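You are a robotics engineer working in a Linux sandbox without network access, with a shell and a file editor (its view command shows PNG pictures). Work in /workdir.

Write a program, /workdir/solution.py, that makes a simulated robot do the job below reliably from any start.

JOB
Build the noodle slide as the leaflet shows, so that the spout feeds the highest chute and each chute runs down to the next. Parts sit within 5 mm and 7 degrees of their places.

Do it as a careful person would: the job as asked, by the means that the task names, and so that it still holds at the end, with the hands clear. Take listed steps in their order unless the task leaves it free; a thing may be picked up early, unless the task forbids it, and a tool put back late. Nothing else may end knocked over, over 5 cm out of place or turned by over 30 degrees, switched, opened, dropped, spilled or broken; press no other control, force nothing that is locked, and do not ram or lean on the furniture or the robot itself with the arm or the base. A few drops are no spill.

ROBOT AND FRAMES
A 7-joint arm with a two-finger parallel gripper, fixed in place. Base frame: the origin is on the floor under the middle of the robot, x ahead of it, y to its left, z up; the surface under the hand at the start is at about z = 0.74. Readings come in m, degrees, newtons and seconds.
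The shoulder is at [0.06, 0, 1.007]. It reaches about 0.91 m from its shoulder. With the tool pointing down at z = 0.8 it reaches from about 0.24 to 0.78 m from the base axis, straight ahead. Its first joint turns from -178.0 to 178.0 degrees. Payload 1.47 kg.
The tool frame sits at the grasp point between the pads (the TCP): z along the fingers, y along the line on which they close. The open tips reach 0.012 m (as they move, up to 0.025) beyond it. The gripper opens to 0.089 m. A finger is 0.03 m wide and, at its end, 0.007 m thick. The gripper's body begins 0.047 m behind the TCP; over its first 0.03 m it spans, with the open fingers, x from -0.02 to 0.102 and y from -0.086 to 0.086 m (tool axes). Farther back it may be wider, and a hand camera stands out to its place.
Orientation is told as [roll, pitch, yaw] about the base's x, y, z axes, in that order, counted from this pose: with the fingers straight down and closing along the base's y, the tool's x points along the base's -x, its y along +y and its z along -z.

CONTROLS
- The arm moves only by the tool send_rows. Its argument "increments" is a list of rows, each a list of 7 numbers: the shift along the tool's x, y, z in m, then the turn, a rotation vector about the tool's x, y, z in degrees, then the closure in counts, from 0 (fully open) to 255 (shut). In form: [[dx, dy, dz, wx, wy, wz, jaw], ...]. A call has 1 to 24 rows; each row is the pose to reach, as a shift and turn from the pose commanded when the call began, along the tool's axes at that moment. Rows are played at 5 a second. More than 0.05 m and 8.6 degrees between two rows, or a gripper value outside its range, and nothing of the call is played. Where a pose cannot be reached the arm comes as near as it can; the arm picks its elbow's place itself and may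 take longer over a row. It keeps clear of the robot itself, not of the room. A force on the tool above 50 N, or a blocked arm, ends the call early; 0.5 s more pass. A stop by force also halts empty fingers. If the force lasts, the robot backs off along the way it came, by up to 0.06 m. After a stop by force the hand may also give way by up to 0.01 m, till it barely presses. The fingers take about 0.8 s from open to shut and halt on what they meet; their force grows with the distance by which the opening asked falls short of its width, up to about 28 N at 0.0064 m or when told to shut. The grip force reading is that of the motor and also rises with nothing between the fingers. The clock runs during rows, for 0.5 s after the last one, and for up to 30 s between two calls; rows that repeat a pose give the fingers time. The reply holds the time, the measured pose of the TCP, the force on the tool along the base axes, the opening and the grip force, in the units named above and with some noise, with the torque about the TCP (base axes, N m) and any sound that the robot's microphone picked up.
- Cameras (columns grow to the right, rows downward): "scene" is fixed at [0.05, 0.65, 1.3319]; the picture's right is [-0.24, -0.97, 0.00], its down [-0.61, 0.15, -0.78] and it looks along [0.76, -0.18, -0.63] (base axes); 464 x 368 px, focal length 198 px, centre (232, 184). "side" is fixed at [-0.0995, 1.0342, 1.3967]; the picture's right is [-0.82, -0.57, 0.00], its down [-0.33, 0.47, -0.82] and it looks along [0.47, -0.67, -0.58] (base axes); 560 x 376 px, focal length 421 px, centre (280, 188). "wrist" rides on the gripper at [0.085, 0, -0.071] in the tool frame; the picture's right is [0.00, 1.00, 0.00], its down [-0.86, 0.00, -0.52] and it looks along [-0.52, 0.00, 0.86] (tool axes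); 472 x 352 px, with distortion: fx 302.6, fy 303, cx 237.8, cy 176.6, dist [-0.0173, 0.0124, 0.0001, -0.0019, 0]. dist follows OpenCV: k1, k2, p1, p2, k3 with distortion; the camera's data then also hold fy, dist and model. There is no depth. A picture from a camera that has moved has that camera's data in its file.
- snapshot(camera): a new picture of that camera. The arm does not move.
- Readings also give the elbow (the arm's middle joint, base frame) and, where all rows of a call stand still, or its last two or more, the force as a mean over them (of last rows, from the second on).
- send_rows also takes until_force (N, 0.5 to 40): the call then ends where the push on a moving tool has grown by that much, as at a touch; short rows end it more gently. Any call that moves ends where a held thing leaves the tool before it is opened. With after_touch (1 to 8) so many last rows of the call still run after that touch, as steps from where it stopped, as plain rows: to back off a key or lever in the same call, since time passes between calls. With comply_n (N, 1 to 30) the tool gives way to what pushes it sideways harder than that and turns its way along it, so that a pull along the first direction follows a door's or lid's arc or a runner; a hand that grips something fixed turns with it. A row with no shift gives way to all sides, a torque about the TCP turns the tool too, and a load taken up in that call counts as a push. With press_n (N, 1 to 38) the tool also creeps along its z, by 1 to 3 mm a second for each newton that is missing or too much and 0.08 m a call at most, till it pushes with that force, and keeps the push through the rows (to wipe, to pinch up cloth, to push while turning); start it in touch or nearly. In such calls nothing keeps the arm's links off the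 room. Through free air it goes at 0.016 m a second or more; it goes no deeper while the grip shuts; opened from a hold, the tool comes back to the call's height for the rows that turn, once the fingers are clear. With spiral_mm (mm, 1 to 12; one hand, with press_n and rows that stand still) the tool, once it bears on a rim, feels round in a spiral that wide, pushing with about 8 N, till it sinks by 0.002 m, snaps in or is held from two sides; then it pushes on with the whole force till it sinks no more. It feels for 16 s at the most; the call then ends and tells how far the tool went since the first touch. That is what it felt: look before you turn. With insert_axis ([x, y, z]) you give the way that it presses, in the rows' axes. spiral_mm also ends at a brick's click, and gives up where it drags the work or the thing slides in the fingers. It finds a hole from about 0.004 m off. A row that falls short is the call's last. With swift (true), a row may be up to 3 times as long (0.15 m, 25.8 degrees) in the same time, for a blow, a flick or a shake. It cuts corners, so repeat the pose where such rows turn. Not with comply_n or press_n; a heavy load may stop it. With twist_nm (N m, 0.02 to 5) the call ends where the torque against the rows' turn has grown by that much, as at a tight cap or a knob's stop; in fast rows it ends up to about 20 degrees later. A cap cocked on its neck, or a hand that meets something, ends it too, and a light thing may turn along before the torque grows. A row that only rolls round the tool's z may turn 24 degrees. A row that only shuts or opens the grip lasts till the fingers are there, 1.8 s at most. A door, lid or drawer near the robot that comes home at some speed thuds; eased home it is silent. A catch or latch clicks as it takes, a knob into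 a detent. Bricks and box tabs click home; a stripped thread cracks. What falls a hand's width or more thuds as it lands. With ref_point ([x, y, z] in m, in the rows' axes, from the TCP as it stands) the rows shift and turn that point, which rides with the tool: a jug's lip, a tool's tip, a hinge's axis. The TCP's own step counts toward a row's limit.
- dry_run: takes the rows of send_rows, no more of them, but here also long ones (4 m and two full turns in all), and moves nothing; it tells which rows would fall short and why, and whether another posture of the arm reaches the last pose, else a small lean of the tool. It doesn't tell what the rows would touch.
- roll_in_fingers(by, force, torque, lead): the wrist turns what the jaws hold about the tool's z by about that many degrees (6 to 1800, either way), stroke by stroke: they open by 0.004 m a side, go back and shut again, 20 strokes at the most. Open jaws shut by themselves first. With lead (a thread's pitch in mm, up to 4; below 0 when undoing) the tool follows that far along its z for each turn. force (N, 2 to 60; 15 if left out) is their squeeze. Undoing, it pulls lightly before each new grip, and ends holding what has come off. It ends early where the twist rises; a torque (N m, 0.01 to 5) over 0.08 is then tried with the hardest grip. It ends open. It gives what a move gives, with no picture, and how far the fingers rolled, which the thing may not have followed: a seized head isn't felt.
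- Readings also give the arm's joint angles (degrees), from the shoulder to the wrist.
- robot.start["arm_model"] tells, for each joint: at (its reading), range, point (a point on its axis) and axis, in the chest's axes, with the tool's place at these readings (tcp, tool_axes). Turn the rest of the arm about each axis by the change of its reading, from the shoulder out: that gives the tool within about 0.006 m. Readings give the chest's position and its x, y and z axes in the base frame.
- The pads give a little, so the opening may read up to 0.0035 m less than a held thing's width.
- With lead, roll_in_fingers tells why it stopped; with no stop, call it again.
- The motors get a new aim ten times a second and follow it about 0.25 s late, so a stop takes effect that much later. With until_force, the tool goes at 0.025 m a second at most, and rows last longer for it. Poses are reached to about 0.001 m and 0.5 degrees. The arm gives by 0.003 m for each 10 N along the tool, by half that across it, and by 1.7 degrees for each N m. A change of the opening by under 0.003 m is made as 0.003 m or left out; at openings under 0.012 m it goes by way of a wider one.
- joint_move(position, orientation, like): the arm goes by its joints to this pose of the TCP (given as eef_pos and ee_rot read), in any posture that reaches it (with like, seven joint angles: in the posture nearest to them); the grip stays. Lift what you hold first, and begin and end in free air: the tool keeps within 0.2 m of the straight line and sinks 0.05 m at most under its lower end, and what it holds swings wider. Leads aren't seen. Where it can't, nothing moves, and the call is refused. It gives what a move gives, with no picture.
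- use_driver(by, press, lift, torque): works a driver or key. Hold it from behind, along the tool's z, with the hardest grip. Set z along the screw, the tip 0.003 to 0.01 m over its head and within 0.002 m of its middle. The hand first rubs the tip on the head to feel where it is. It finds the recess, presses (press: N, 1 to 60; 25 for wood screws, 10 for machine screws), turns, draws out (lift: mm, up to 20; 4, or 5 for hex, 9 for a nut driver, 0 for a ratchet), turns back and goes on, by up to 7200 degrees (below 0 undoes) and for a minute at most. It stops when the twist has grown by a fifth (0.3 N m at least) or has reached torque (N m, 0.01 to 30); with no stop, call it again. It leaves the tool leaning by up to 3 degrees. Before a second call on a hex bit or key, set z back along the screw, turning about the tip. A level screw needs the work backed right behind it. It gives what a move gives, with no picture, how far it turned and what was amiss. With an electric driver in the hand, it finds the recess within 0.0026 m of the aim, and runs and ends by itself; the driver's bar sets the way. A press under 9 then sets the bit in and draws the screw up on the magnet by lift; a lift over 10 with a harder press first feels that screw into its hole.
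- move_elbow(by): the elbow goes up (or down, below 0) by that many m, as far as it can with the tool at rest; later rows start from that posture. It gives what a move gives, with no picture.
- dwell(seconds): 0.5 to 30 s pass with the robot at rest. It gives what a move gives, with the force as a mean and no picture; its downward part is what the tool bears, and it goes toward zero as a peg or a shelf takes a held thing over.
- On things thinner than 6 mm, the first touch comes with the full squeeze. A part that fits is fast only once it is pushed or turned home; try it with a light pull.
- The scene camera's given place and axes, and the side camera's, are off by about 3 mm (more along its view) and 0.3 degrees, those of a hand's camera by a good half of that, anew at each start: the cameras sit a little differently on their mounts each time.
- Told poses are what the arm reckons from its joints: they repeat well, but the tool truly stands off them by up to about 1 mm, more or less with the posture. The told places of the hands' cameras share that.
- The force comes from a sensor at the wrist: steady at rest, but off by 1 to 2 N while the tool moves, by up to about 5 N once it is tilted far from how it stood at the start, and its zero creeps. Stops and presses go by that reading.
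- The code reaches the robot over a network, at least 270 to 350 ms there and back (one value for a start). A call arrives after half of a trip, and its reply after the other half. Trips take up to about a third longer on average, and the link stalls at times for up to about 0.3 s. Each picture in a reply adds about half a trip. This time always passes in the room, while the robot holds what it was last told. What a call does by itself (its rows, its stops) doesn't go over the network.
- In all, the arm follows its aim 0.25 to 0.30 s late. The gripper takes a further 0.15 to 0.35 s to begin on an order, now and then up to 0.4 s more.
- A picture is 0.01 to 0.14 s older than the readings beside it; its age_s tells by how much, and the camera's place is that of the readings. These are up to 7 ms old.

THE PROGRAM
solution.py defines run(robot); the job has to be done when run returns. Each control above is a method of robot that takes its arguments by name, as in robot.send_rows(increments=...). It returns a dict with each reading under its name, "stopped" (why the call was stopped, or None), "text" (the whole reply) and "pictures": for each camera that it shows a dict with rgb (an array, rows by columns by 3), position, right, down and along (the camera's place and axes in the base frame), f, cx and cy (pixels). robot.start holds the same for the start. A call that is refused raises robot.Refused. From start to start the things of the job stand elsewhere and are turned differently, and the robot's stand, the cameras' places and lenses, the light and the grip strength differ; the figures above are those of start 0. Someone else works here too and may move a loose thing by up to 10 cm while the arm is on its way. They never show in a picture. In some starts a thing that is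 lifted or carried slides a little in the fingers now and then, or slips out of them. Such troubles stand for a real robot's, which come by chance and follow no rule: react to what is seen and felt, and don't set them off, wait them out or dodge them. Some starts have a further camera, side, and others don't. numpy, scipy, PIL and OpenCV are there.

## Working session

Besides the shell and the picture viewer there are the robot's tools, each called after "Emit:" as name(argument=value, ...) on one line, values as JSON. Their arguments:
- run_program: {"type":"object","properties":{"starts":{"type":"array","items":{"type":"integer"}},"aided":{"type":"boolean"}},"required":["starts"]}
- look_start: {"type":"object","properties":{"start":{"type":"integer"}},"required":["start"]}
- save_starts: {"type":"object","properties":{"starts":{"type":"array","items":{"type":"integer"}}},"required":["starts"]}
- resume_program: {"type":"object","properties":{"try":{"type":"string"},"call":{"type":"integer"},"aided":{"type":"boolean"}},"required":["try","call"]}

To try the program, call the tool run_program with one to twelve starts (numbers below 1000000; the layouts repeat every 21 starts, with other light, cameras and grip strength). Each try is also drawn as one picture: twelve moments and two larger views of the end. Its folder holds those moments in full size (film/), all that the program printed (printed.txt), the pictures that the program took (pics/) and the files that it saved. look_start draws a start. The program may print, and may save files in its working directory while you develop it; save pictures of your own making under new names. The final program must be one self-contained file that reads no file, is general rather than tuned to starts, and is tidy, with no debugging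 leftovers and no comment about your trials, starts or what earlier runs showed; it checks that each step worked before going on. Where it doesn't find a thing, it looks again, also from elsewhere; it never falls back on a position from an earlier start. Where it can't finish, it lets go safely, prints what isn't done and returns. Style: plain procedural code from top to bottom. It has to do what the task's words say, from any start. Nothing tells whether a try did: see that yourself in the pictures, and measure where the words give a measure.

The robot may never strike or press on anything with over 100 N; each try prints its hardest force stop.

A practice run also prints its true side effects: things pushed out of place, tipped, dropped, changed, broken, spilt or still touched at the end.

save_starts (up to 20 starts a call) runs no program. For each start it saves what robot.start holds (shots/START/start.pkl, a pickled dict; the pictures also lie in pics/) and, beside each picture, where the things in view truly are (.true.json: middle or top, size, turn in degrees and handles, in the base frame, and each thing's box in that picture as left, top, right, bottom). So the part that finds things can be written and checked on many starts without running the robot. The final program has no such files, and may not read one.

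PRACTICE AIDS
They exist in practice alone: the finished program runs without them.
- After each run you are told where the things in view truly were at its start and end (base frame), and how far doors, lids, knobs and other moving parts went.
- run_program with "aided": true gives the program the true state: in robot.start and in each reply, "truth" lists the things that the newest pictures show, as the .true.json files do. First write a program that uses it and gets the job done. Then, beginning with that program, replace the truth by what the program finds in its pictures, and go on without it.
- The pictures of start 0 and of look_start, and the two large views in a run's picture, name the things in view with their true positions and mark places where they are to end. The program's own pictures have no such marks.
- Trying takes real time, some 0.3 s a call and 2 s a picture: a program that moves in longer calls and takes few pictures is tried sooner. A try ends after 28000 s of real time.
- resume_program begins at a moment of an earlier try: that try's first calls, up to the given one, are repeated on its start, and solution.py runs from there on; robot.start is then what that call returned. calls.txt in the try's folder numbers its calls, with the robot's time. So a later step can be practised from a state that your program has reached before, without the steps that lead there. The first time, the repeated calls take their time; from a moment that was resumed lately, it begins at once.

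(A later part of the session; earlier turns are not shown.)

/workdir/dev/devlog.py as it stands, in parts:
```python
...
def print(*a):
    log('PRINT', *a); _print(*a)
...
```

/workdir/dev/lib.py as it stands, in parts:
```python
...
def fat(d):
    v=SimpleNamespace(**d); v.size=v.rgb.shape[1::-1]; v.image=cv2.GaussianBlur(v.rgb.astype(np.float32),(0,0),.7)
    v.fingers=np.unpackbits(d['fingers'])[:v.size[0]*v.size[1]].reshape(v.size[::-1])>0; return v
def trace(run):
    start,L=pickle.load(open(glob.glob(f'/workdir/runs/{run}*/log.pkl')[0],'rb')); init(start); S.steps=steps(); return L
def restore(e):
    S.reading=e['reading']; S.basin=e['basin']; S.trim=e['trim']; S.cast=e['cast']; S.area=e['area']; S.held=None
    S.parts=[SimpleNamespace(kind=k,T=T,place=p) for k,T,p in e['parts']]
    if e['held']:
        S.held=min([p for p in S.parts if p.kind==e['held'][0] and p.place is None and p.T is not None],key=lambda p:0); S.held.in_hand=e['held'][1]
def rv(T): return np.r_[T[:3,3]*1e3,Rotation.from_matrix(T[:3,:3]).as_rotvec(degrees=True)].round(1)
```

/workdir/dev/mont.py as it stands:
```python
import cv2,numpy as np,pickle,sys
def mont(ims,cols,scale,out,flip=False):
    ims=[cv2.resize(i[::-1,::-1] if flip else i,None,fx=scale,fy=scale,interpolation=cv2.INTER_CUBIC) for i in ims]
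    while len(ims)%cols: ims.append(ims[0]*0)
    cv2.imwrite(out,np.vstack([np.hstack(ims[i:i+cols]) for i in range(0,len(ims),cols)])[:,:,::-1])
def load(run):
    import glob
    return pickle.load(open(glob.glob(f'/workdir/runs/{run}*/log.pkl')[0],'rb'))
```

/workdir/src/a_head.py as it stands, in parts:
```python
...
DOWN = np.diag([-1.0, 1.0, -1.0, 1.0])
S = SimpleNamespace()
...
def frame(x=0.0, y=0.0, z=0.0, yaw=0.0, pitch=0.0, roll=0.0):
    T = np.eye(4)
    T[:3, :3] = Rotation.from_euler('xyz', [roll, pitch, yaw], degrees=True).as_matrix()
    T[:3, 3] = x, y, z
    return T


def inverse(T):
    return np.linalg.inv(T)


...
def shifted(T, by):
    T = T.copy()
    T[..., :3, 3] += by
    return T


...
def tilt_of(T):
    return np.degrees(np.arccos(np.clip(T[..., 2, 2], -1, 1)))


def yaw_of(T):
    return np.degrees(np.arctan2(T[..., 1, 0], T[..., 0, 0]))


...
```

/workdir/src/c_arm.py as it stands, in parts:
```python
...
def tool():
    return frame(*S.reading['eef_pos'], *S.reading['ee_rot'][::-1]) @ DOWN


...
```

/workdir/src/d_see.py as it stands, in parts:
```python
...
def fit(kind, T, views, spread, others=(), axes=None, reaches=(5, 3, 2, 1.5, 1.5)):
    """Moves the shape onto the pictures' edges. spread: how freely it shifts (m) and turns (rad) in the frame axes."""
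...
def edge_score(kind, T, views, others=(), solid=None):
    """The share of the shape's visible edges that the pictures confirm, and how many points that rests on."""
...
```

```bash
cd /workdir && cat src/g_look.py src/h_job.py
```

```text
# ---------------------------------------------------------------- looking round

EYE = np.array([[0, 0, 1, 0], [1, 0, 0, 0], [0, 1, 0, 0], [0, 0, 0, 1.0]])
SURVEY = [(0, -0.1), (-0.3, -0.12), (-0.3, 0.12), (0, 0.1), (0.3, 0.12), (0.3, -0.12)]


def snap():
    return make_view(S.robot.snapshot(camera='wrist')['pictures']['wrist'], S.reading['grip_width'])


def look_at(target, distance, views):
    """Adds a view of the target to the views, from another side than those that show it already."""
    cameras = np.array([frame(*target, yaw, pitch) @ frame(-distance * share) @ EYE
                        for yaw in range(0, 360, 20) for pitch in (54, 66, 78, 90, 102, 114) for share in (0.9, 1.1)])
    tools = cameras @ inverse(S.mount)
    q, cost = postures(tools)
    cost += abs(q - joints()).sum(1) / 500 + 1.5 * (1 + cameras[:, 2, 2]) + np.maximum(0, -25 - q[:, 1]) / 5
    for view in views:
        if in_picture(view, pixels(view, apply(to_camera(view), target)), 30):
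            apart = np.linalg.norm(cameras[:, :3, 2] - unit(target - view.told[:3, 3]), axis=1)
            cost += 3 * np.exp(-(apart / 0.35) ** 2) + 0.7 * np.exp(-(angle_between(cameras, view.told) / 60) ** 2)
    cloud = world()
    order = np.argsort(cost)[:np.isfinite(cost).sum()]
    roomy = (k for k, gap in zip(order, clearances(q[order], S.reading['grip_width'], cloud)) if gap > 0.025)
    if len(order) and any(travel(tools[k], q[k], cloud) for k in islice(roomy, 5)):
        views.append(snap())


def showing(kind, T, views):
    """The views that show most of a thing, the nearest first."""
    points = apply(T, S.shapes[kind].skin[::20])
    views = [view for view in views if in_picture(view, pixels(view, apply(to_camera(view), points))).mean() > 0.5]
    return sorted(views, key=lambda view: np.linalg.norm(view.told[:3, 3] - T[:3, 3]))


def fit_basin(T, views, reaches=(5, 3, 2, 1.5)):
    """The basin's frame near T, if the views confirm it."""
    views = showing('basin', T, views)[:4] or views[-1:]
    others = [('basin wall', T)] + [(part.kind, T @ part.place) for part in S.parts if part.place is not None]
    others += [(S.held.kind, tool() @ S.held.in_hand)] if S.held else []
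    T = fit('basin', T, views, [0.004, 0.004, 0, 0, 0, 0.02], others, reaches=reaches)
    score, count = edge_score('basin', T, views, others)
    log('basin score %.2f %d' % (score, count), quiet=score > 0.55)
    return T if score > 0.42 or (count < 60 and S.basin is not None and np.allclose(T, S.basin, atol=0.004)) else None


def set_basin(T):
    S.basin = T
    for part in S.parts:
        if part.place is not None:
            part.T = T @ part.place


def find_basin(targets):
    """Looks at one target after the other till the basin shows."""
    views = []
    for target in targets:
        count = len(views)
        look_at(target, 0.5, views)
        if len(views) > count:
            score, T = spot_basin(views[-1])
            T = fit_basin(T, views[-1:], (7, 5, 3, 2, 1.5)) if score > 0.35 else None
            if T is not None:
                return set_basin(T)
    raise Trouble('the basin is not in sight')


def seat_of(kind, T):
    """The place in the basin's frame where a part with this frame is seated, if any."""
    local = inverse(S.basin) @ T
    for step in S.steps:
        for place in step.places if step.kind == kind else ():
            off = inverse(place) @ local
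            if np.hypot(*off[:2, 3]) < 0.0035 and abs(off[2, 3]) < 0.004 and tilt_of(off) < 4 and (kind == 'strainer' or abs(yaw_of(off)) < 15):
                return place
    return None


def note(part, T):
    part.T, part.place = T, None if T is None else seat_of(part.kind, T)
    if part.place is not None:
        part.T = S.basin @ part.place
    log('note', part.kind, None if T is None else part.place is not None, part=part, T=T, quiet=T is not None)


def check_parts(views):
    """Fits the known parts anew where the views show them, and forgets those that are no longer there."""
    for part in S.parts:
        if part.T is not None and len(showing(part.kind, part.T, views)) > 1:
            upright = part.place is None and abs(part.T[2, 3] - TABLE) < 0.003 and tilt_of(part.T) < 1
            T, score = settle(part.kind, part.T, views, things(part), ON_TABLE if upright else LOOSE)
            log('check', part.kind, round(score, 2), quiet=score > 0.55)
            note(part, T if score > 0.45 else None)


def search_parts(views, toppled):
    """Looks in the views for the parts whose places are unknown; returns whether all are known now."""
    lost = [part for part in S.parts if part.T is None]
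    if lost:
        for kind, T in locate([part.kind for part in lost], views, things()[2:], toppled):
            note(next(part for part in lost if part.kind == kind and part.T is None), T)
    return all(part.T is not None for part in S.parts)


def survey(views, rounds):
    """Adds views of the whole work area."""
    for x, y in (SURVEY + SURVEY[::-1])[:6 * rounds]:
        look_at(apply(S.area, np.array([x, y, 0.03])), 0.5, views)


def first_look():
    """Finds the basin, the camera's true seat, the parts and whatever else stands about."""
    S.floor = TABLE + 0.28
    find_basin([np.r_[S.shoulder[:2] + radius * np.array([np.cos(turn), np.sin(turn)]), TABLE]
                for radius in (0.56, 0.7, 0.4) for turn in np.radians([40, 5, -35, -70, 75])])
    S.area, views = frame(*S.basin[:2, 3], TABLE, yaw_of(S.basin)), []
    survey(views, 2)
    T = fit_basin(S.basin, views)
    if T is None:
        raise Trouble('the basin has moved')
    set_basin(calibrate(T, views))
    if not search_parts(views, False):
        survey(views, 1)
        search_parts(views, False) or search_parts(views, True)
    S.clutter = map_clutter(views, things()[1:])
    S.floor = TABLE
    log('survey', views=views)


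def rise():
    """Takes the empty hand up, over the height of anything loose."""
    hand = tool()
    if hand[2, 3] < TABLE + 0.26:
        line(hand @ frame(z=-0.03))
        q = raised(joints(), [TABLE + 0.27])[0]
        if q is not None and path_clear([joints(), q], S.reading['grip_width'], world(), None, 0.008):
            joint_move(forward(q)[0][0], q)


def take_stock(near):
    """Looks again, first round the place of a trouble and then everywhere, till all things are accounted for."""
    rise()
    set_jaw(FULL_OPEN)
    S.floor, views = TABLE + 0.17, []
    try:
        for target in [near] * 3 + [S.basin[:3, 3]] * 2:
            look_at(np.r_[target[:2], TABLE + 0.05], 0.42, views)
        T = fit_basin(S.basin, views)
        if T is None:
            find_basin([S.basin[:3, 3]] * 4)
        else:
            set_basin(T)
        for attempt in range(3):
            check_parts(views)
            if search_parts(views, True):
                break
            survey(views, 1)
    finally:
        S.floor = TABLE
        log('stock', views=views)
# ---------------------------------------------------------------- picking and putting

IN_HAND = [0.003, 0.0008, 0.003, 0.02, 0.1, 0.05]


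def pads_frame(T):
    """A frame between the pads with y along the closing line and z as near as can be to the part's axis."""
    axes = tool() @ frame(z=0.012)
    x = unit(np.cross(axes[:3, 1], T[:3, 2]) + 0.01 * axes[:3, 0])
    axes[:3, 0], axes[:3, 2] = x, np.cross(x, axes[:3, 1])
    return axes


def pick(part, plan):
    """Takes the part in the planned grip, after a close look, and lifts it."""
    grip, others = plan.grip, things(part)
    set_jaw(opening(grip))
    if not travel(part.T @ grip.at @ frame(z=-APPROACH), plan.q_pick[2], world()):
        raise Trouble(f'no way to the {part.kind}')
    upright = abs(part.T[2, 3] - TABLE) < 0.003 and tilt_of(part.T) < 1
    spread = ON_TABLE if upright else PROPPED
    view = snap()
    T, score = settle(part.kind, part.T, [view], others, spread)
    log('near %.2f' % score, part=part, T=T, view=view)
    if score < 0.42:
        note(part, None)
        raise Trouble(f'the {part.kind} is not where it was')
    part.T, part.place = T, None
    line(T @ grip.at @ frame(z=-0.05))
    if line(T @ grip.at, 0.01, until_force=6):
        raise Trouble(f'the fingers met something at the {part.kind}')
    set_jaw(0)
    width = S.reading['grip_width']
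    if abs(width - grip.width) > 0.005:
        set_jaw(opening(grip))
        raise Trouble(f'the fingers missed the {part.kind}')
    view = snap()
    T = tool() @ inverse(grip.at)
    T = fit(part.kind, T, [view], IN_HAND[:3] + [0.005, 0.005, 0.1] if grip.seats else IN_HAND[:3] + [0.1] * 3, others, pads_frame(T), (9, 6, 3, 2, 1.5))
    seen = fit(part.kind, T, [view], IN_HAND, others, pads_frame(T), (3, 2, 1.5))
    part.in_hand, part.bias, part.width, S.held = inverse(tool()) @ T, inverse(seen) @ T, width, part
    part.score = edge_score(part.kind, seen, [view], others)[0]
    log('held %.2f w %.1f/%.1f' % (part.score, width * 1e3, grip.width * 1e3), part=part, T=T, view=view, bias=part.bias)
    line(shifted(tool(), [0, 0, LIFT]), 0.006)


def look_in_hand(part, view):
    """Measures anew how the part sits in the fingers; returns how far it has slid (m)."""
    before = tool() @ part.in_hand
    axes, others = pads_frame(before), things()
    guess = before @ inverse(part.bias)
    seen = fit(part.kind, guess, [view], IN_HAND, others, axes, (3, 2, 1.5))
    score = edge_score(part.kind, seen, [view], others)[0]
    if score < 0.85 * part.score:
        slides = [axes @ frame(x / 1000, 0, z / 1000, pitch=pitch) @ inverse(axes) @ guess
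                  for x in range(-9, 10, 3) for z in range(-15, 7, 3) for pitch in range(-30, 31, 5)]
        for T in heapq.nlargest(5, slides, lambda T: rough_score(part.kind, T, view)):
            T = fit(part.kind, T, [view], IN_HAND, others, axes, (7, 5, 3, 2, 1.5))
            seen, score = max((seen, score), (T, edge_score(part.kind, T, [view], others)[0]), key=lambda found: found[1])
    after = seen @ part.bias
    part.in_hand = inverse(tool()) @ after
    skin = S.shapes[part.kind].skin
    slid = np.linalg.norm(apply(after, skin) - apply(before, skin), axis=1).max()
    log('hand %.2f slid %.1f' % (score, slid * 1e3), part=part, T=after, view=view)
    return slid


def rough_score(kind, T, view):
    shown = visible_edges(kind, T, view, None)
    spots, across, weight = edge_matches(kind, T, view, shown, 4)
    miss = ((pixels(view, apply(to_camera(view) @ T, S.shapes[kind].edge[shown])) - spots) * across).sum(1)
    return (weight * np.exp(-0.5 * (miss / 2.5) ** 2)).sum() / (len(shown) + 20)


def go_over(part, goals):
    """Carries the held part to just over the easiest of the goals; returns which."""
    cloud = world()
    tools = np.array(goals) @ inverse(part.in_hand)
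    q, cost = reach(tools, HOVER, RETREAT)
    cost += abs(q[0, :, 6] - joints()[6]) / 200
    for k in np.flatnonzero(np.isfinite(cost)):
        cost[k] += crowding(q[:, k], part.width + RELEASE, cloud, 0.001)
    for k in np.argsort(cost)[:min(3, np.isfinite(cost).sum())]:
        if travel(shifted(tools[k], [0, 0, HOVER]), q[1, k], cloud):
            return k
    raise Trouble(f'no way to put down the {part.kind}')


def lower(part, goal):
    """Lowers the held part toward the goal till it touches; returns how far above the goal it stays."""
    line(shifted(goal @ inverse(part.in_hand), [0, 0, -0.003]), 0.003, until_force=5)
    gap = (tool() @ part.in_hand)[2, 3] - goal[2, 3]
    log('gap %.1f' % (gap * 1e3), S.reading['contact_force'])
    return gap


def let_go(part, T):
    """Opens the fingers, draws them back and looks where the part has ended."""
    S.held = None
    set_jaw(part.width + RELEASE)
    line(tool() @ frame(z=-RETREAT), 0.008)
    set_jaw(0.07)
    view = snap()
    on_table = abs(T[2, 3] - TABLE) < 0.003 and tilt_of(T) < 1
    T, score = settle(part.kind, T, [view], things(part), ON_TABLE if on_table else PROPPED)
    log('put %.2f' % score, part=part, T=T, view=view)
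    note(part, T if score > 0.42 else None)


def seat(part, step):
    """Seats the held part in its place, feeling for it where it does not go in at once."""
    places, depth = step.places, {'strainer': 0.007, 'pump': 0.011}.get(part.kind, 0.014)
    shifts = [(0, 0, 0), (0, 0, 5), (0, 0, -5)] + [(r * np.cos(a), r * np.sin(a), 0) for r in (0.002, 0.004) for a in np.arange(6) * 2.4 + r * 300]
    for attempt in range(5):
        place = places[go_over(part, S.basin @ places)]
        view = snap()
        slid = look_in_hand(part, view)
        T = fit_basin(S.basin, [view], (4, 3, 2, 1.5))
        if T is None:
            raise Trouble('the basin is not where it was')
        log('basin', (T[:2, 3] - S.basin[:2, 3]).round(4) * 1e3, round(yaw_of(T) - yaw_of(S.basin), 1))
        set_basin(T)
        if slid > 0.004:
            continue
        goal = S.basin @ place
        for x, y, yaw in islice(cycle(shifts), 3 * attempt, 3 * attempt + 3):
            aim = goal @ frame(x, y, 0, yaw)
            line(shifted(aim @ inverse(part.in_hand), [0, 0, depth + 0.004]), 0.006)
            if lower(part, aim) < depth - 0.005:
                return let_go(part, goal)
            line(shifted(tool(), [0, 0, 0.005]), 0.006)
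        line(shifted(tool(), [0, 0, 0.006]), 0.006)
    raise Trouble(f'the {part.kind} does not go in')


def set_down(part, goals):
    """Puts the held part on the table in one of these frames."""
    for attempt in range(3):
        goal = goals[go_over(part, goals)]
        if look_in_hand(part, snap()) < 0.004:
            break
    line(shifted(goal @ inverse(part.in_hand), [0, 0, 0.012]), 0.006)
    lower(part, goal)
    let_go(part, goal)


def free_hand():
    """Gets rid of a held part gently: on a free spot if there is a way to one, else on whatever lies below."""
    for rests in ([(0, 0)], RESTS[S.held.kind]) if S.held else ():
        for spot in islice(free_spots(S.held, tool()[:3, 3]), 3):
            try:
                return set_down(S.held, rests_at(S.held, spot, rests))
            except Trouble as trouble:
                print(trouble)
                if not S.held:
                    return
    if S.held:
        part, S.held = S.held, None
        line(shifted(tool(), [0, 0, TABLE + 0.03 - tool()[2, 3]]), 0.015, until_force=5)
        set_jaw(part.width + 0.015)
        note(part, None)


# ---------------------------------------------------------------- the job

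def done(step):
    return any(part.kind == step.kind and part.place is not None and np.allclose(part.place[:3, 3], step.places[0][:3, 3]) for part in S.parts)


def do_step(step):
    """Moves a part once: into its place, or to where it can be gripped better."""
    loose = [part for part in S.parts if part.kind == step.kind and part.T is not None and part.place is None]
    if not loose:
        raise Trouble(f'no {step.kind} in sight')
    part = min(loose, key=lambda part: np.linalg.norm(part.T[:2, 3] - S.shoulder[:2]))
    S.focus = part.T[:3, 3]
    plan, seating = plan_move(part, step)
    log('==', step.name, 'seat' if seating else 'move', 'price %.1f grip %.1f' % (plan.price, plan.grip.cost))
    pick(part, plan)
    S.focus = None
    seat(part, step) if seating else set_down(part, [plan.goal])
    if part.T is None or (seating and part.place is None):
        raise Trouble(f'the {part.kind} did not stay in its place')


def start_up(robot):
    S.robot, S.reading, S.jaw, S.held, S.focus = robot, robot.start, 0, None, None
    S.arm = {key: np.array(value, float) for key, value in robot.start['arm_model'].items()}
    S.chest = np.array(robot.start['chest position'])
    S.shoulder = S.chest + S.arm['point'][1]
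    S.mount, S.trim = inverse(tool()) @ camera_frame(robot.start['pictures']['wrist']), np.eye(4)
    S.shapes, S.steps = kit_shapes(), steps()
    S.grips = {kind: grips(kind) for kind in RESTS}
    S.basin, S.clutter, S.floor = None, np.zeros((1, 3)), TABLE
    S.parts = [SimpleNamespace(kind=step.kind, T=None, place=None) for step in S.steps]


def run(robot):
    start_up(robot)
    first_look()
    troubles, unsure, checked = 0, False, False
    for turn in range(60):
        try:
            free_hand()
            if unsure:
                take_stock(tool()[:3, 3] if S.focus is None else S.focus)
                unsure = False
            step = next((step for step in S.steps if not done(step)), None)
            if step:
                checked = False
                do_step(step)
            elif checked:
                break
            else:
                take_stock(S.basin[:3, 3])
                checked = True
        except Trouble as trouble:
            print(trouble)
            troubles, unsure = troubles + 1, True
            if troubles > 4:
                break
    free_hand()
    rise()
    missing = [step.name for step in S.steps if not done(step)]
    print('not done: ' + ', '.join(missing) if missing else 'the noodle slide is built')
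    log('end')
```

```bash
cd /workdir && cat dev/lib.py dev/devlog.py dev/build.sh dev/t12.py dev/t11.py; ls runs; ls runs/014_start10
```

```text
import sys,glob,pickle,time,os
sys.path.insert(0,'/workdir/dev')
from mont import *
for f in sorted(glob.glob('/workdir/src/[a-z]_*.py')):
    exec(compile(open(f).read(),f,'exec'))
np.set_printoptions(suppress=True,precision=4,linewidth=200)
def log(*a): print(*a)
KIND={'short post':'short post','medium post':'medium post','tall post':'tall post','bamboo chute':'chute','noodle strainer':'strainer','water pump':'pump','riser pipe':'riser','spout head':'spout','slide basin':'basin'}
def init(start):
    S.reading=start; S.jaw=0; S.floor=TABLE
    S.arm={k:np.array(v,float) for k,v in start['arm_model'].items()}; S.chest=np.array(start['chest position']); S.shoulder=S.chest+S.arm['point'][1]
    S.mount=inverse(tool())@camera_frame(start['pictures']['wrist']); S.trim=np.eye(4)
    if not hasattr(S,'shapes'): S.shapes=kit_shapes()
def survey_data(s):
    L=pickle.load(open(glob.glob(f'/workdir/runs/01[123]_start{s}/log.pkl')[0],'rb'))
    init(L[0][1])
    views=[make_view(r['pictures']['wrist'],FULL_OPEN) for n,r in L[1:]]
    for v,(n,r) in zip(views,L[1:]): v.name=n
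    truth=[]
    for n,r in L[::-1]:
        tr=r['truth']
        if any(t['name']=='slide basin' for t in tr): break
    for t in tr:
        k=KIND.get(t['name'])
        if k:
            m=t['centre']; T=frame(m[0],m[1],TABLE,yaw=t['yaw'])
            if k=='spout': T=T@frame(-0.018)
            truth.append((k,T))
    return L,views,truth
def render(view,things):
    lab=np.full(view.size[::-1],255,np.uint8); tris=[];cols=[]
    for k,T in things:
        for kk in ([k,'basin wall'] if k=='basin' else [k]):
            t=apply(to_camera(view)@T,S.shapes[kk].triangles); keep=(np.linalg.det(t)<0)&(t[...,2].min(1)>.03)
            tris.append(t[keep]); cols.append(S.shapes[kk].colours[keep]+(100 if kk=='basin wall' else 0))
    tris=np.vstack(tris); cols=np.concatenate(cols)
    d=np.linalg.norm(tris.mean(1),axis=1)+(cols>=100)*10
    P=(pixels(view,tris)*16).round().astype(np.int32)
    for i in np.argsort(-d): cv2.fillConvexPoly(lab,P[i],int(cols[i]%100),cv2.LINE_8,4)
    return lab
def overlay(view,things,scale=2,colour=(255,0,0)):
    im=cv2.resize(view.rgb,None,fx=scale,fy=scale,interpolation=cv2.INTER_CUBIC)
    for k,T in things:
        sh=visible_edges(k,T,view); P=(pixels(view,apply(to_camera(view)@T,S.shapes[k].edge[sh]))+.5)*scale-.5
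        for p in P: im[int(round(p[1])),int(round(p[0]))]=colour
    return im
def fat(d):
    v=SimpleNamespace(**d); v.size=v.rgb.shape[1::-1]; v.image=cv2.GaussianBlur(v.rgb.astype(np.float32),(0,0),.7)
    v.fingers=np.unpackbits(d['fingers'])[:v.size[0]*v.size[1]].reshape(v.size[::-1])>0; return v
def trace(run):
    start,L=pickle.load(open(glob.glob(f'/workdir/runs/{run}*/log.pkl')[0],'rb')); init(start); S.steps=steps(); return L
def restore(e):
    S.reading=e['reading']; S.basin=e['basin']; S.trim=e['trim']; S.cast=e['cast']; S.area=e['area']; S.held=None
    S.parts=[SimpleNamespace(kind=k,T=T,place=p) for k,T,p in e['parts']]
    if e['held']:
        S.held=min([p for p in S.parts if p.kind==e['held'][0] and p.place is None and p.T is not None],key=lambda p:0); S.held.in_hand=e['held'][1]
def rv(T): return np.r_[T[:3,3]*1e3,Rotation.from_matrix(T[:3,:3]).as_rotvec(degrees=True)].round(1)


# ---- dev logging
import pickle, time as _time
LOGS = []
_KIND = {'chute': 'bamboo chute', 'strainer': 'noodle strainer', 'pump': 'water pump', 'riser': 'riser pipe', 'spout': 'spout head'}
_MID = {'short post': (0, 0, .032), 'medium post': (0, 0, .0535), 'tall post': (0, 0, .075), 'riser': (0, 0, .083), 'pump': (0, 0, .027), 'strainer': (0, 0, .024), 'spout': (.018, 0, .016), 'chute': (0, 0, .026)}
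def _slim(v): return dict(rgb=v.rgb, told=v.told, K=v.K, width=v.width, fingers=np.packbits(v.fingers))
def log(*a, quiet=False, part=None, T=None, view=None, views=None, **more):
    txt = ' '.join(str(x) for x in a)[:150]
    truth = getattr(S, 'truth', None)
    if part is not None and T is not None and truth:
        m = apply(T, np.array(_MID[part.kind])); c = [t for t in truth if t['name'] == _KIND.get(part.kind, part.kind)]
        if c:
            t = min(c, key=lambda t: np.linalg.norm(t['centre'] - m)); per = 360 if part.kind in ('chute', 'spout') else 90
            txt += ' err %s yaw %.0f tilt %.0f/%d' % (((m - t['centre']) * 1e3).round().astype(int).tolist(), (yaw_of(T) - t['yaw'] + per / 2) % per - per / 2, tilt_of(T), t['tilt'])
    txt = '%4.0f ' % S.reading['time'] + txt
    LOGS.append(dict(txt=txt, quiet=quiet, kind=part and part.kind, T=T, view=view and _slim(view), views=views and [_slim(v) for v in views], more=more, truth=truth,
                     reading={k: v for k, v in S.reading.items() if k not in ('pictures', 'text', 'truth', 'arm_model')}, basin=S.basin, trim=S.trim, cast=getattr(S, 'cast', None),
                     area=getattr(S, 'area', None), clutter=S.clutter if views else None, held=S.held and (S.held.kind, S.held.in_hand), parts=[(p.kind, p.T, p.place) for p in S.parts]))
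    open('trace.txt', 'a').write(txt + '\n')
class _Robot:
    def __init__(s, r): s.r = r; s.start = r.start; s.Refused = r.Refused
    def __getattr__(s, name):
        def f(**k):
            out = getattr(s.r, name)(**k)
            if out.get('truth'): S.truth = out['truth']
            if out.get('stopped') and 'until_force' not in k: open('trace.txt', 'a').write('STOP %s %s\n' % (name, out['stopped']))
            return out
        return f
_run = run
_print = print
def print(*a):
    log('PRINT', *a); _print(*a)
def run(robot):
    t0 = _time.process_time()
    try: _run(_Robot(robot))
    finally:
        pickle.dump((robot.start, LOGS), open('log.pkl', 'wb')); _print('cpu %.0f' % (_time.process_time() - t0))
#!/bin/bash
cd /workdir
python - "$1" <<'P'
import glob,sys,re
src='\n\n\n'.join(open(f).read().strip('\n') for f in sorted(glob.glob('src/[a-z]_*.py')))+'\n'
if sys.argv[1]=='final': src=''.join(l for l in src.splitlines(True) if not l.strip().startswith('log('))
else: src+=open('dev/devlog.py').read()
compile(src,'solution.py','exec'); open('solution.py','w').write(src); print(src.count('\n'),'lines')
P
from lib import *
L=trace('014')
print(rv(L[-1]['trim']),L[-1]['basin'][:3,3])
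ims=[]
for e in L:
    restore(e); w=e['txt'].split()
    if w[1] in('held','hand') and e['view'] and float(w[0])<380:
        print(e['txt'][:28],e['kind'],rv(inverse(tool())@e['T']@frame(roll=180))[:3],'bias',rv(e['more']['bias']) if w[1]=='held' else '', 'yaw %.1f tilt %.1f'%(yaw_of(inverse(tool())@e['T']),tilt_of(inverse(tool())@e['T'])))
        if w[0] in ('141','148','262','271','368','373'): ims.append(overlay(fat(e['view']),[(e['kind'],e['T'])]+[('basin',S.basin)]*(w[1]=='hand')))
    if w[1]=='gap':
        T=tool()@e['held'][1]; st=[s for s in S.steps if s.kind==e['held'][0]]; pl=min([p for s in st for p in s.places],key=lambda p:np.linalg.norm((S.basin@p-T)[:3,3])+angle_between(S.basin@p,T)/1e3)
        off=inverse(S.basin@pl)@T; print('   ',e['txt'][:14],'off',rv(off),'tool frame',(tool()[:3,:3].T@(T[:3,3]-(S.basin@pl)[:3,3])*1e3).round(1))
mont(ims,3,.62,'/workdir/v/m.png')
from lib import *
def describe(p,T):
    P=T@p.grip.at; Q=p.goal@p.grip.at
    return '%.1f(%.0f%s)'%(p.price,180-tilt_of(P),'p'*int(p.grip.width<.016))
def setup(s):
    L,views,truth=survey_data(s)
    B,S.trim,S.cast=pickle.load(open(f'/workdir/v/cal{s}.pkl','rb')); S.area=S.basin=B
    S.parts=[SimpleNamespace(kind=k,T=T) for k,T in truth if k!='basin']
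    S.clutter=map_clutter(views,[(p.kind,p.T) for p in S.parts]+[('basin wall',B)])
    if not hasattr(S,'grips'):
        t0=time.time(); S.grips={k:grips(k) for k in RESTS}
        if __name__=='__main__': print({k:len(v) for k,v in S.grips.items()},time.time()-t0,len(S.clutter))
if __name__=='__main__':
  for s in range(int(sys.argv[1]),21,2):
    setup(s); out=[]; t0=time.time(); left=list(S.parts)
    for st in steps():
        part=min([p for p in left if p.kind==st.kind],key=lambda p:np.linalg.norm(p.T[:2,3]-S.shoulder[:2])); left=[p for p in left if p is not part]
        p=next(transfers(part,part.T,S.basin@st.places,True),None)
        if p: out.append(describe(p,part.T))
        else:
            a=next(transfers(part,part.T,[part.T],False),None); b=next(transfers(part,S.basin@st.places[0],S.basin@st.places,True),None)
            out.append('[%s %s>%s]'%(st.kind[:2],describe(a,part.T)+('c%.1f'%a.grip.cost)+'LS'[a.grip.seats] if a else 'NONE',describe(b,b.goal) if b else 'NONE'))
        part.T=S.basin@st.places[0]
    print(s,' '.join(out),round(time.time()-t0))
003_start12
004_start5
005_start5
006_start5
007_start5
008_start8
009_start8
010_start15
010_start17
011_start15
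011_start17
012_start0
012_start1
012_start2
012_start3
012_start4
012_start5
012_start6
012_start7
012_start8
012_start9
013_start10
013_start11
013_start12
013_start13
013_start14
013_start16
013_start18
013_start19
013_start20
014_start10
calls.txt
film
film.png
log.pkl
pics
printed.txt
solution.py
trace.txt
```

```bash
cd /workdir && grep -v " line *$" runs/014_start10/trace.txt | sed -n 1,60p | cut -c1-110; grep -n "" runs/014_start10/calls.txt | sed -n 75,110p | cut -c1-140
```

```text
  10 basin score 0.87 1144
  52 basin score 0.69 3625
  52 note spout False err [0, -1, 0] yaw 0 tilt 0/0
  52 note chute False err [0, -2, 0] yaw 0 tilt 0/0
  52 note chute False err [1, -2, 0] yaw 0 tilt 0/0
  52 note short post False err [1, 0, 0] yaw -3 tilt 0/0
  52 note chute False err [1, -2, 0] yaw 0 tilt 0/0
  52 note medium post False err [1, -1, 0] yaw 2 tilt 0/0
  52 note pump False err [0, -1, 0] yaw -0 tilt 0/0
  52 note riser False err [0, -1, 0] yaw 7 tilt 0/0
  52 note tall post False err [1, -1, 0] yaw 0 tilt 0/0
  52 note strainer False err [1, 0, 0] yaw 13 tilt 0/0
  52 survey
  52 == strainer seat price 0.7 grip 0.0
  66 near 0.71 err [3, 0, 1] yaw 9 tilt 0/0
  73 held 0.60 w 52.4/51.9 err [4, -1, -1] yaw 10 tilt 0/0
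  79 hand 0.58 slid 0.7 err [4, 0, 0] yaw 10 tilt 0/0
  79 basin score 0.73 494
  79 basin [1.6 0.5] 0.1
  84 gap -1.7 [0.0, 0.3, 1.0]
  89 put 0.72 err [2, 0, 2] yaw 12 tilt 0/0
  89 note strainer True err [2, 0, 2] yaw 12 tilt 0/0
  89 == pump seat price 4.7 grip 4.2
  99 near 0.77 err [0, 0, 0] yaw 0 tilt 0/0
 105 held 0.86 w 14.1/14.0 err [0, 0, 1] yaw -0 tilt 0/0
 113 hand 0.83 slid 1.8 err [0, -1, 2] yaw 0 tilt 0/0
 113 basin score 0.74 449
 113 basin [-2.4 -1.1] -0.2
 119 line stopped in row 6: the force on the tool changed by as much as was asked; the commanded pose now lies
 119 gap 0.7 [-0.1, -0.1, 0.2]
 125 put 0.77 err [1, -1, 2] yaw -0 tilt 0/0
 125 note pump True err [1, -1, 2] yaw -0 tilt 0/0
 125 == short post seat price 0.9 grip 0.0
 134 near 0.66 err [0, -1, 0] yaw -1 tilt 0/0
 141 held 0.66 w 30.4/31.8 err [-1, -1, 1] yaw -1 tilt 0/0
 148 hand 0.63 slid 0.9 err [0, -1, 1] yaw -0 tilt 0/0
 148 basin score 0.62 414
 148 basin [0.3 0.1] 0.2
 151 line stopped in row 5: the force on the tool changed by as much as was asked; the commanded pose now lies
 151 gap 13.3 [-0.8, 0.0, 1.0]
 156 line stopped in row 4: the force on the tool changed by as much as was asked; the commanded pose now lies
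 156 gap 13.2 [-0.6, -0.3, 0.3]
 160 line stopped in row 4: the force on the tool changed by as much as was asked; the commanded pose now lies
 160 gap 13.5 [-0.6, 0.1, 0.2]
 164 hand 0.63 slid 0.8 err [0, -2, 1] yaw -1 tilt 0/0
 164 basin score 0.65 408
 164 basin [-0.2 -0.1] 0.0
 168 line stopped in row 4: the force on the tool changed by as much as was asked; the commanded pose now lies
 168 gap 12.9 [-0.2, 0.2, 0.4]
 172 line stopped in row 4: the force on the tool changed by as much as was asked; the commanded pose now lies
 172 gap 13.1 [-0.4, -0.1, 0.5]
 177 line stopped in row 7: the force on the tool changed by as much as was asked; the commanded pose now lies
 177 gap -0.2 [0.1, 1.4, 0.9]
 183 put 0.67 err [0, -1, 2] yaw 1 tilt 1/0
 183 note short post True err [0, -1, 2] yaw 1 tilt 1/0
 183 == medium post seat price 0.2 grip 0.0
 189 near 0.63 err [2, -1, 0] yaw -1 tilt 0/0
 195 held 0.65 w 30.4/31.8 err [2, -2, 1] yaw -1 tilt 0/0
 202 hand 0.64 slid 1.0 err [3, 0, 1] yaw -2 tilt 0/1
 202 basin score 0.78 292
75:75 144.7 s joint_move
76:76 146.4 s joint_move
77:77 147.6 s joint_move
78:78 148.0 s snapshot
79:79 149.6 s send_rows
80:80 151.4 s send_rows
81:81 152.7 s send_rows
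82:82 154.0 s send_rows
83:83 155.7 s send_rows
84:84 156.9 s send_rows
85:85 158.4 s send_rows
86:86 160.1 s send_rows
87:87 161.4 s send_rows
88:88 162.9 s send_rows
89:89 164.2 s joint_move
90:90 164.5 s snapshot
91:91 165.9 s send_rows
92:92 167.6 s send_rows
93:93 168.9 s send_rows
94:94 170.1 s send_rows
95:95 171.8 s send_rows
96:96 173.0 s send_rows
97:97 174.3 s send_rows
98:98 176.8 s send_rows
99:99 178.5 s send_rows
100:100 181.0 s send_rows
101:101 182.8 s send_rows
102:102 183.1 s snapshot
103:103 185.4 s send_rows
104:104 188.6 s joint_move
105:105 189.0 s snapshot
106:106 190.4 s send_rows
107:107 193.3 s send_rows
108:108 195.2 s send_rows
109:109 195.6 s snapshot
110:110 197.4 s send_rows
```

```bash
cd /workdir && cat > dev/t13.py <<'E'
from lib import *
L=trace('014')
sv=[fat(d) for e in L if e['txt'].split()[1]=='survey' for d in e['views']]
print('survey trim',rv(L[-1]['trim']))
hv=[]
for e in L:
    w=e['txt'].split()
    if w[1]=='hand' and float(w[0])<380:
        restore(e); v=fat(e['view']); 
        v.others=[('basin wall',S.basin)]+[(p.kind,p.T) for p in S.parts if p.place is not None]+[(e['kind'],e['T'])]; hv.append(v)
        T=fit('basin',S.basin,[v],[.004,.004,.004,.02,.02,.02],v.others,reaches=(4,3,2,1.5,1.5))
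        T2=fit('basin',S.basin,[v],[.004,.004,.004,0,0,.02],v.others,reaches=(4,3,2,1.5,1.5))
        T3=fit('basin',S.basin,[v],[.004,.004,0,0,0,.02],v.others,reaches=(4,3,2,1.5,1.5))
        print(w[0],e['kind'],'yaw %.0f tilt %.0f'%(yaw_of(tool()@DOWN),180-tilt_of(tool())),rv(T),rv(T2)[:3],rv(T3)[:3],'%.2f %d'%edge_score('basin',T,[v],v.others))
print([ (t['name'],t['centre'],t['yaw']) for t in L[-1]['truth'] if 'basin' in t['name']])
E
cd dev && python t13.py
```

```text
survey trim [ 1.2  1.7  0.4  0.1 -0.   0.1]
79 strainer yaw -12 tilt 0 [548.6 325.2 741.   -0.1   0.2 -89.9] [548.7 325.2 741. ] [549.  324.9 740.4] 0.77 491
113 pump yaw -180 tilt 0 [547.  324.2 741.1   0.1   0.2 -90.1] [547.  324.1 741.1] [546.6 323.8 740.4] 0.79 448
148 short post yaw -168 tilt 0 [546.9 324.2 741.9   0.4   0.5 -89.8] [546.9 324.3 741.8] [547.  323.9 740.4] 0.76 408
164 short post yaw -168 tilt 0 [546.8 324.1 741.7   0.4   0.5 -89.8] [546.8 324.1 741.5] [546.8 323.8 740.4] 0.76 405
202 medium post yaw -34 tilt 0 [548.7 324.9 741.1  -0.5   0.3 -90. ] [548.8 324.8 740.6] [548.9 324.8 740.4] 0.80 292
235 tall post yaw 102 tilt 0 [547.  325.3 741.2  -0.3   0.2 -89.9] [547.1 325.3 741.4] [546.7 325.5 740.4] 0.76 383
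271 chute yaw 91 tilt 3 [547.3 325.5 740.4  -0.2  -0.1 -90. ] [547.5 325.6 740. ] [547.3 325.5 740.4] 0.85 261
275 chute yaw 91 tilt 1 [547.5 325.7 740.4  -0.1  -0.1 -89.9] [547.6 325.8 740.1] [547.5 325.7 740.4] 0.84 295
309 chute yaw 180 tilt 7 [546.9 324.5 740.7  -0.3   0.4 -89.9] [546.9 324.5 740.7] [546.9 324.6 740.4] 0.77 267
343 chute yaw -90 tilt 17 [547.4 324.1 740.8  -0.2   0.1 -89.8] [547.4 324.1 741. ] [547.3 324.  740.4] 0.75 248
373 riser yaw 169 tilt 10 [546.9 324.4 740.5   0.    0.1 -89.8] [547.  324.3 740.6] [547.  324.4 740.4] 0.83 118
376 riser yaw 168 tilt 10 [546.9 324.3 740.7  -0.1   0.2 -89.8] [547.1 324.1 740.9] [547.1 324.4 740.4] 0.81 147
[('slide basin', [0.545, 0.325, 0.755], -90.0)]
```

```bash
cd /workdir && cp solution.py dev/sol_backup.py && cat src/a_head.py > solution.py && cat >> solution.py <<'E'


def run(robot):
    R=[robot.start]
    def tool(): return frame(*R[0]['eef_pos'], *R[0]['ee_rot'][::-1]) @ DOWN
    def line(goal,step,**o):
        move = inverse(tool()) @ goal
        turn = Rotation.from_matrix(move[:3, :3]).as_rotvec(degrees=True)
        n = min(22,max(1, int(np.ceil(max(np.linalg.norm(move[:3, 3]) / step, np.linalg.norm(turn) / 6)))))
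        rows=[[*(move[:3, 3] * k / n).tolist(), *(turn * k / n).tolist(), 255] for k in range(1, n + 1)]
        R[0]=robot.send_rows(increments=rows+rows[-1:]*(not o),**o)
    H=tool(); print(R[0]['eef_pos'],R[0]['ee_rot'])
    def probe(x,y,yaw):
        A=H@frame(x/1e3,y/1e3,0,yaw); line(A,.006); line(A,.006); a=(inverse(H)@tool())[:3,3]*1e3
        line(A@frame(z=.011),.003,until_force=5); b=(inverse(H)@tool())[:3,3]*1e3
        print(x,y,yaw,a.round(1),b.round(1),R[0]['contact_force'],'stop' if R[0]['stopped'] else 'IN')
        line(shifted(tool(),[0,0,H[2,3]-tool()[2,3]]),.006)
    for x in (-4,-3,-2.5,-2,-1.5,-1,-.5,0,.5): probe(x,0,0)
    for y in (-2,-1.5,-1,-.5,.5,1,1.5,2): probe(-1.5,y,0)
    for yaw in (-8,-4,4,8): probe(-1.5,0,yaw)
E
```

```text
(no output)
```

Emit:
resume_program(try="014_start10", call=79, aided=true)

```text
start 10: the program ran to its end; ended at 268 s after 84 calls; force stops 0; side effects: slide short is still touched; picture: runs/015_start10/film.png
truly, at the start (base frame, m): short post middle [0.61, 0.084, 0.772], turned -93.0 degrees; bamboo chute middle [0.39, 0.447, 0.766], turned -91.0 degrees; medium post middle [0.388, 0.203, 0.794], turned 53.0 degrees; bamboo chute middle [0.469, 0.565, 0.766], turned -88.0 degrees; tall post middle [0.677, 0.154, 0.815], turned 90.0 degrees; bamboo chute middle [0.596, 0.562, 0.766], turned -117.0 degrees; noodle strainer middle [0.317, 0.549, 0.764], turned -15.0 degrees; water pump middle [0.35, 0.083, 0.767], turned 31.0 degrees; riser pipe middle [0.512, 0.078, 0.823], turned 100.0 degrees; spout head middle [0.4, 0.0, 0.756], turned -46.0 degrees; plate hoop middle [0.484, -0.115, 0.776], turned -180.0 degrees; plate hoop middle [0.432, -0.115, 0.776], turned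 -180.0 degrees; plate hoop middle [0.536, -0.115, 0.776], turned -180.0 degrees; plate hoop middle [0.38, -0.115, 0.776], turned -180.0 degrees; plate hoop middle [0.588, -0.115, 0.776], turned -180.0 degrees; plate hoop middle [0.64, -0.115, 0.776], turned -180.0 degrees
truly, at the end (base frame, m): short post middle [0.478, 0.294, 0.803], turned -98.0 degrees; bamboo chute middle [0.39, 0.447, 0.766], turned -91.0 degrees; medium post middle [0.388, 0.203, 0.794], turned 53.0 degrees; bamboo chute middle [0.469, 0.565, 0.766], turned -88.0 degrees; tall post middle [0.677, 0.154, 0.815], turned 90.0 degrees; bamboo chute middle [0.596, 0.562, 0.766], turned -117.0 degrees; noodle strainer middle [0.485, 0.384, 0.771], turned -10.0 degrees; water pump middle [0.608, 0.425, 0.774], turned 90.0 degrees; riser pipe middle [0.512, 0.078, 0.823], turned 100.0 degrees; spout head middle [0.4, 0.0, 0.756], turned -46.0 degrees; slide basin middle [0.544, 0.324, 0.755], turned -90.0 degrees; leaflet middle [0.852, 0.341, 0.873], turned -90.0 degrees; plate hoop middle [0.484, -0.115, 0.776], turned -180.0 degrees; plate hoop middle [0.432, -0.115, 0.776], turned -180.0 degrees; plate hoop middle [0.536, -0.115, 0.776], turned -180.0 degrees; plate hoop middle [0.38, -0.115, 0.776], turned -180.0 degrees
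[0.4782, 0.2946, 0.815] [0.1, 0.1, -168.0]
-4 0 0 [-4.2  0.5 -0.2] [-2.3 -0.8  9.9] [3.3, 1.7, 0.1] IN
-3 0 0 [-2.   0.2  0.1] [-2.9 -0.4 10.5] [0.6, 2.0, 0.8] IN
-2.5 0 0 [-2.1 -0.4  0.7] [-3.   0.2 10.3] [-0.3, 0.3, -0.2] IN
-2 0 0 [-2.2  0.9 -0.4] [-2.7 -0.3  6.2] [-0.2, -0.2, 0.2] stop
-1.5 0 0 [-1.1  0.6 -0.3] [-2.4 -0.6  6.3] [-0.5, -0.3, 0.5] stop
-1 0 0 [-1.5  0.4 -0.3] [-1.8 -0.2  5.5] [-0.7, 0.1, 0.4] stop
-0.5 0 0 [-1.1 -0.6 -0.8] [-0.7 -0.6  4.6] [-0.6, 0.1, 0.8] stop
0 0 0 [0.2 0.1 0.1] [-0.6 -0.2  4.1] [-0.6, 0.1, 0.7] stop
0.5 0 0 [-0.4 -0.5  0.2] [ 1.4 -0.3  3.5] [-0.1, 0.0, 0.3] stop
-1.5 -2 0 [-1.6 -1.6  0.7] [-1.  -1.6  5.1] [-0.4, -0.1, 0.5] stop
-1.5 -1.5 0 [-1.6 -0.2 -0.1] [-1.5 -1.   5.3] [-0.7, 0.1, 0.7] stop
-1.5 -1 0 [-1.5 -1.   0.2] [-1.4 -1.4  5.2] [-0.4, 0.1, 0.4] stop
-1.5 -0.5 0 [-1.2  0.2 -0.6] [-2.2 -0.7  6.2] [-0.5, -0.2, 0.7] stop
-1.5 0.5 0 [-1.9  0.7  0.5] [-1.9  0.1  5.6] [-0.7, 0.1, 0.1] stop
-1.5 1 0 [-1.8  0.5  0.3] [-1.8 -0.1  6. ] [-2.3, 0.2, 1.4] stop
-1.5 1.5 0 [-1.2  2.4 -0.2] [-2.4  0.8  5.9] [0.0, 0.1, 0.4] stop
-1.5 2 0 [-2.   1.5  0.6] [-1.1  1.6  4.5] [-0.6, 0.1, 0.9] stop
-1.5 0 -8 [-1.8 -0.1  0.7] [-1.8 -0.6  4.6] [-0.6, 0.2, 0.8] stop
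-1.5 0 -4 [-0.8  0.1 -0.4] [-1.8  0.5  4.9] [-0.5, -0.1, 0.7] stop
-1.5 0 4 [-1.7  0.3  0.3] [-2.3 -0.5  5.7] [-0.7, 0.3, 0.3] stop
-1.5 0 8 [-0.3  0.   0.4] [-1.8 -0.5  5. ] [-0.7, -0.1, 0.1] stop
```

```bash
cd /workdir && cat runs/015_start10/printed.txt | head -3 >/dev/null; cat src/a_head.py > solution.py && cat >> solution.py <<'E'


def run(robot):
    R=[robot.start]
    def tool(): return frame(*R[0]['eef_pos'], *R[0]['ee_rot'][::-1]) @ DOWN
    def line(goal,step,**o):
        move = inverse(tool()) @ goal
        turn = Rotation.from_matrix(move[:3, :3]).as_rotvec(degrees=True)
        n = min(22,max(1, int(np.ceil(max(np.linalg.norm(move[:3, 3]) / step, np.linalg.norm(turn) / 6)))))
        rows=[[*(move[:3, 3] * k / n).tolist(), *(turn * k / n).tolist(), 255] for k in range(1, n + 1)]
        R[0]=robot.send_rows(increments=rows+rows[-1:]*(not o),**o)
    H=tool(); out=open('out.txt','w')
    def show(tag):
        tr={t['name']:t for t in R[0].get('truth') or []}
        print(tag,'t%.1f'%R[0]['time'],((inverse(H)@tool())[:3,3]*1e3).round(1),R[0]['ee_rot'],R[0]['contact_force'],[(tr[n]['centre'],tr[n]['yaw'],tr[n]['tilt']) for n in ('short post','slide basin') if n in tr],'|',R[0]['stopped'],file=out,flush=True)
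    def touch(x,y,yaw):
        A=H@frame(x/1e3,y/1e3,0,yaw); line(A,.006)
        line(A@frame(z=.011),.003,until_force=3); show('touch %s %s'%(x,y))
    def up(): line(shifted(tool(),[0,0,H[2,3]-tool()[2,3]]),.006); show('up')
    still=[[0,0,0,0,0,0,255]]
    for x,y,yaw in ((0.5,0,0),(2,-1.5,0),(-1.5,0,8)):
        touch(x,y,yaw); open('text.txt','a').write(R[0]['text']+'\n\n')
        R[0]=robot.send_rows(increments=still*24,press_n=8,comply_n=1.5); show('comply'); open('text.txt','a').write(R[0]['text']+'\n\n'); up()
        touch(x,y,yaw)
        R[0]=robot.send_rows(increments=still*10,press_n=8,spiral_mm=5); show('spiral'); open('text.txt','a').write(R[0]['text']+'\n\n'); up()
E
```

```text
(no output)
```

Emit:
resume_program(try="014_start10", call=79, aided=true)

```text
start 10: the program ran to its end; ended at 221 s after 24 calls; force stops 0; side effects: slide short is still touched; picture: runs/016_start10/film.png
truly, at the start (base frame, m): short post middle [0.61, 0.084, 0.772], turned -93.0 degrees; bamboo chute middle [0.39, 0.447, 0.766], turned -91.0 degrees; medium post middle [0.388, 0.203, 0.794], turned 53.0 degrees; bamboo chute middle [0.469, 0.565, 0.766], turned -88.0 degrees; tall post middle [0.677, 0.154, 0.815], turned 90.0 degrees; bamboo chute middle [0.596, 0.562, 0.766], turned -117.0 degrees; noodle strainer middle [0.317, 0.549, 0.764], turned -15.0 degrees; water pump middle [0.35, 0.083, 0.767], turned 31.0 degrees; riser pipe middle [0.512, 0.078, 0.823], turned 100.0 degrees; spout head middle [0.4, 0.0, 0.756], turned -46.0 degrees; plate hoop middle [0.484, -0.115, 0.776], turned -180.0 degrees; plate hoop middle [0.432, -0.115, 0.776], turned -180.0 degrees; plate hoop middle [0.536, -0.115, 0.776],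 turned -180.0 degrees; plate hoop middle [0.38, -0.115, 0.776], turned -180.0 degrees; plate hoop middle [0.588, -0.115, 0.776], turned -180.0 degrees; plate hoop middle [0.64, -0.115, 0.776], turned -180.0 degrees
truly, at the end (base frame, m): short post middle [0.476, 0.294, 0.803], turned -92.0 degrees; bamboo chute middle [0.39, 0.447, 0.766], turned -91.0 degrees; medium post middle [0.388, 0.203, 0.794], turned 53.0 degrees; bamboo chute middle [0.469, 0.565, 0.766], turned -88.0 degrees; tall post middle [0.677, 0.154, 0.815], turned 90.0 degrees; bamboo chute middle [0.596, 0.562, 0.766], turned -117.0 degrees; noodle strainer middle [0.484, 0.384, 0.771], turned -10.0 degrees; water pump middle [0.607, 0.424, 0.774], turned 90.0 degrees; spout head middle [0.4, 0.0, 0.756], turned -46.0 degrees; slide basin middle [0.542, 0.323, 0.755], turned -90.0 degrees; leaflet middle [0.852, 0.341, 0.873], turned -90.0 degrees; plate hoop middle [0.484, -0.115, 0.776], turned -180.0 degrees; plate hoop middle [0.432, -0.115, 0.776], turned -180.0 degrees; plate hoop middle [0.38, -0.115, 0.776], turned -180.0 degrees; plate hoop middle [0.64, -0.115, 0.776], turned -180.0 degrees
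```

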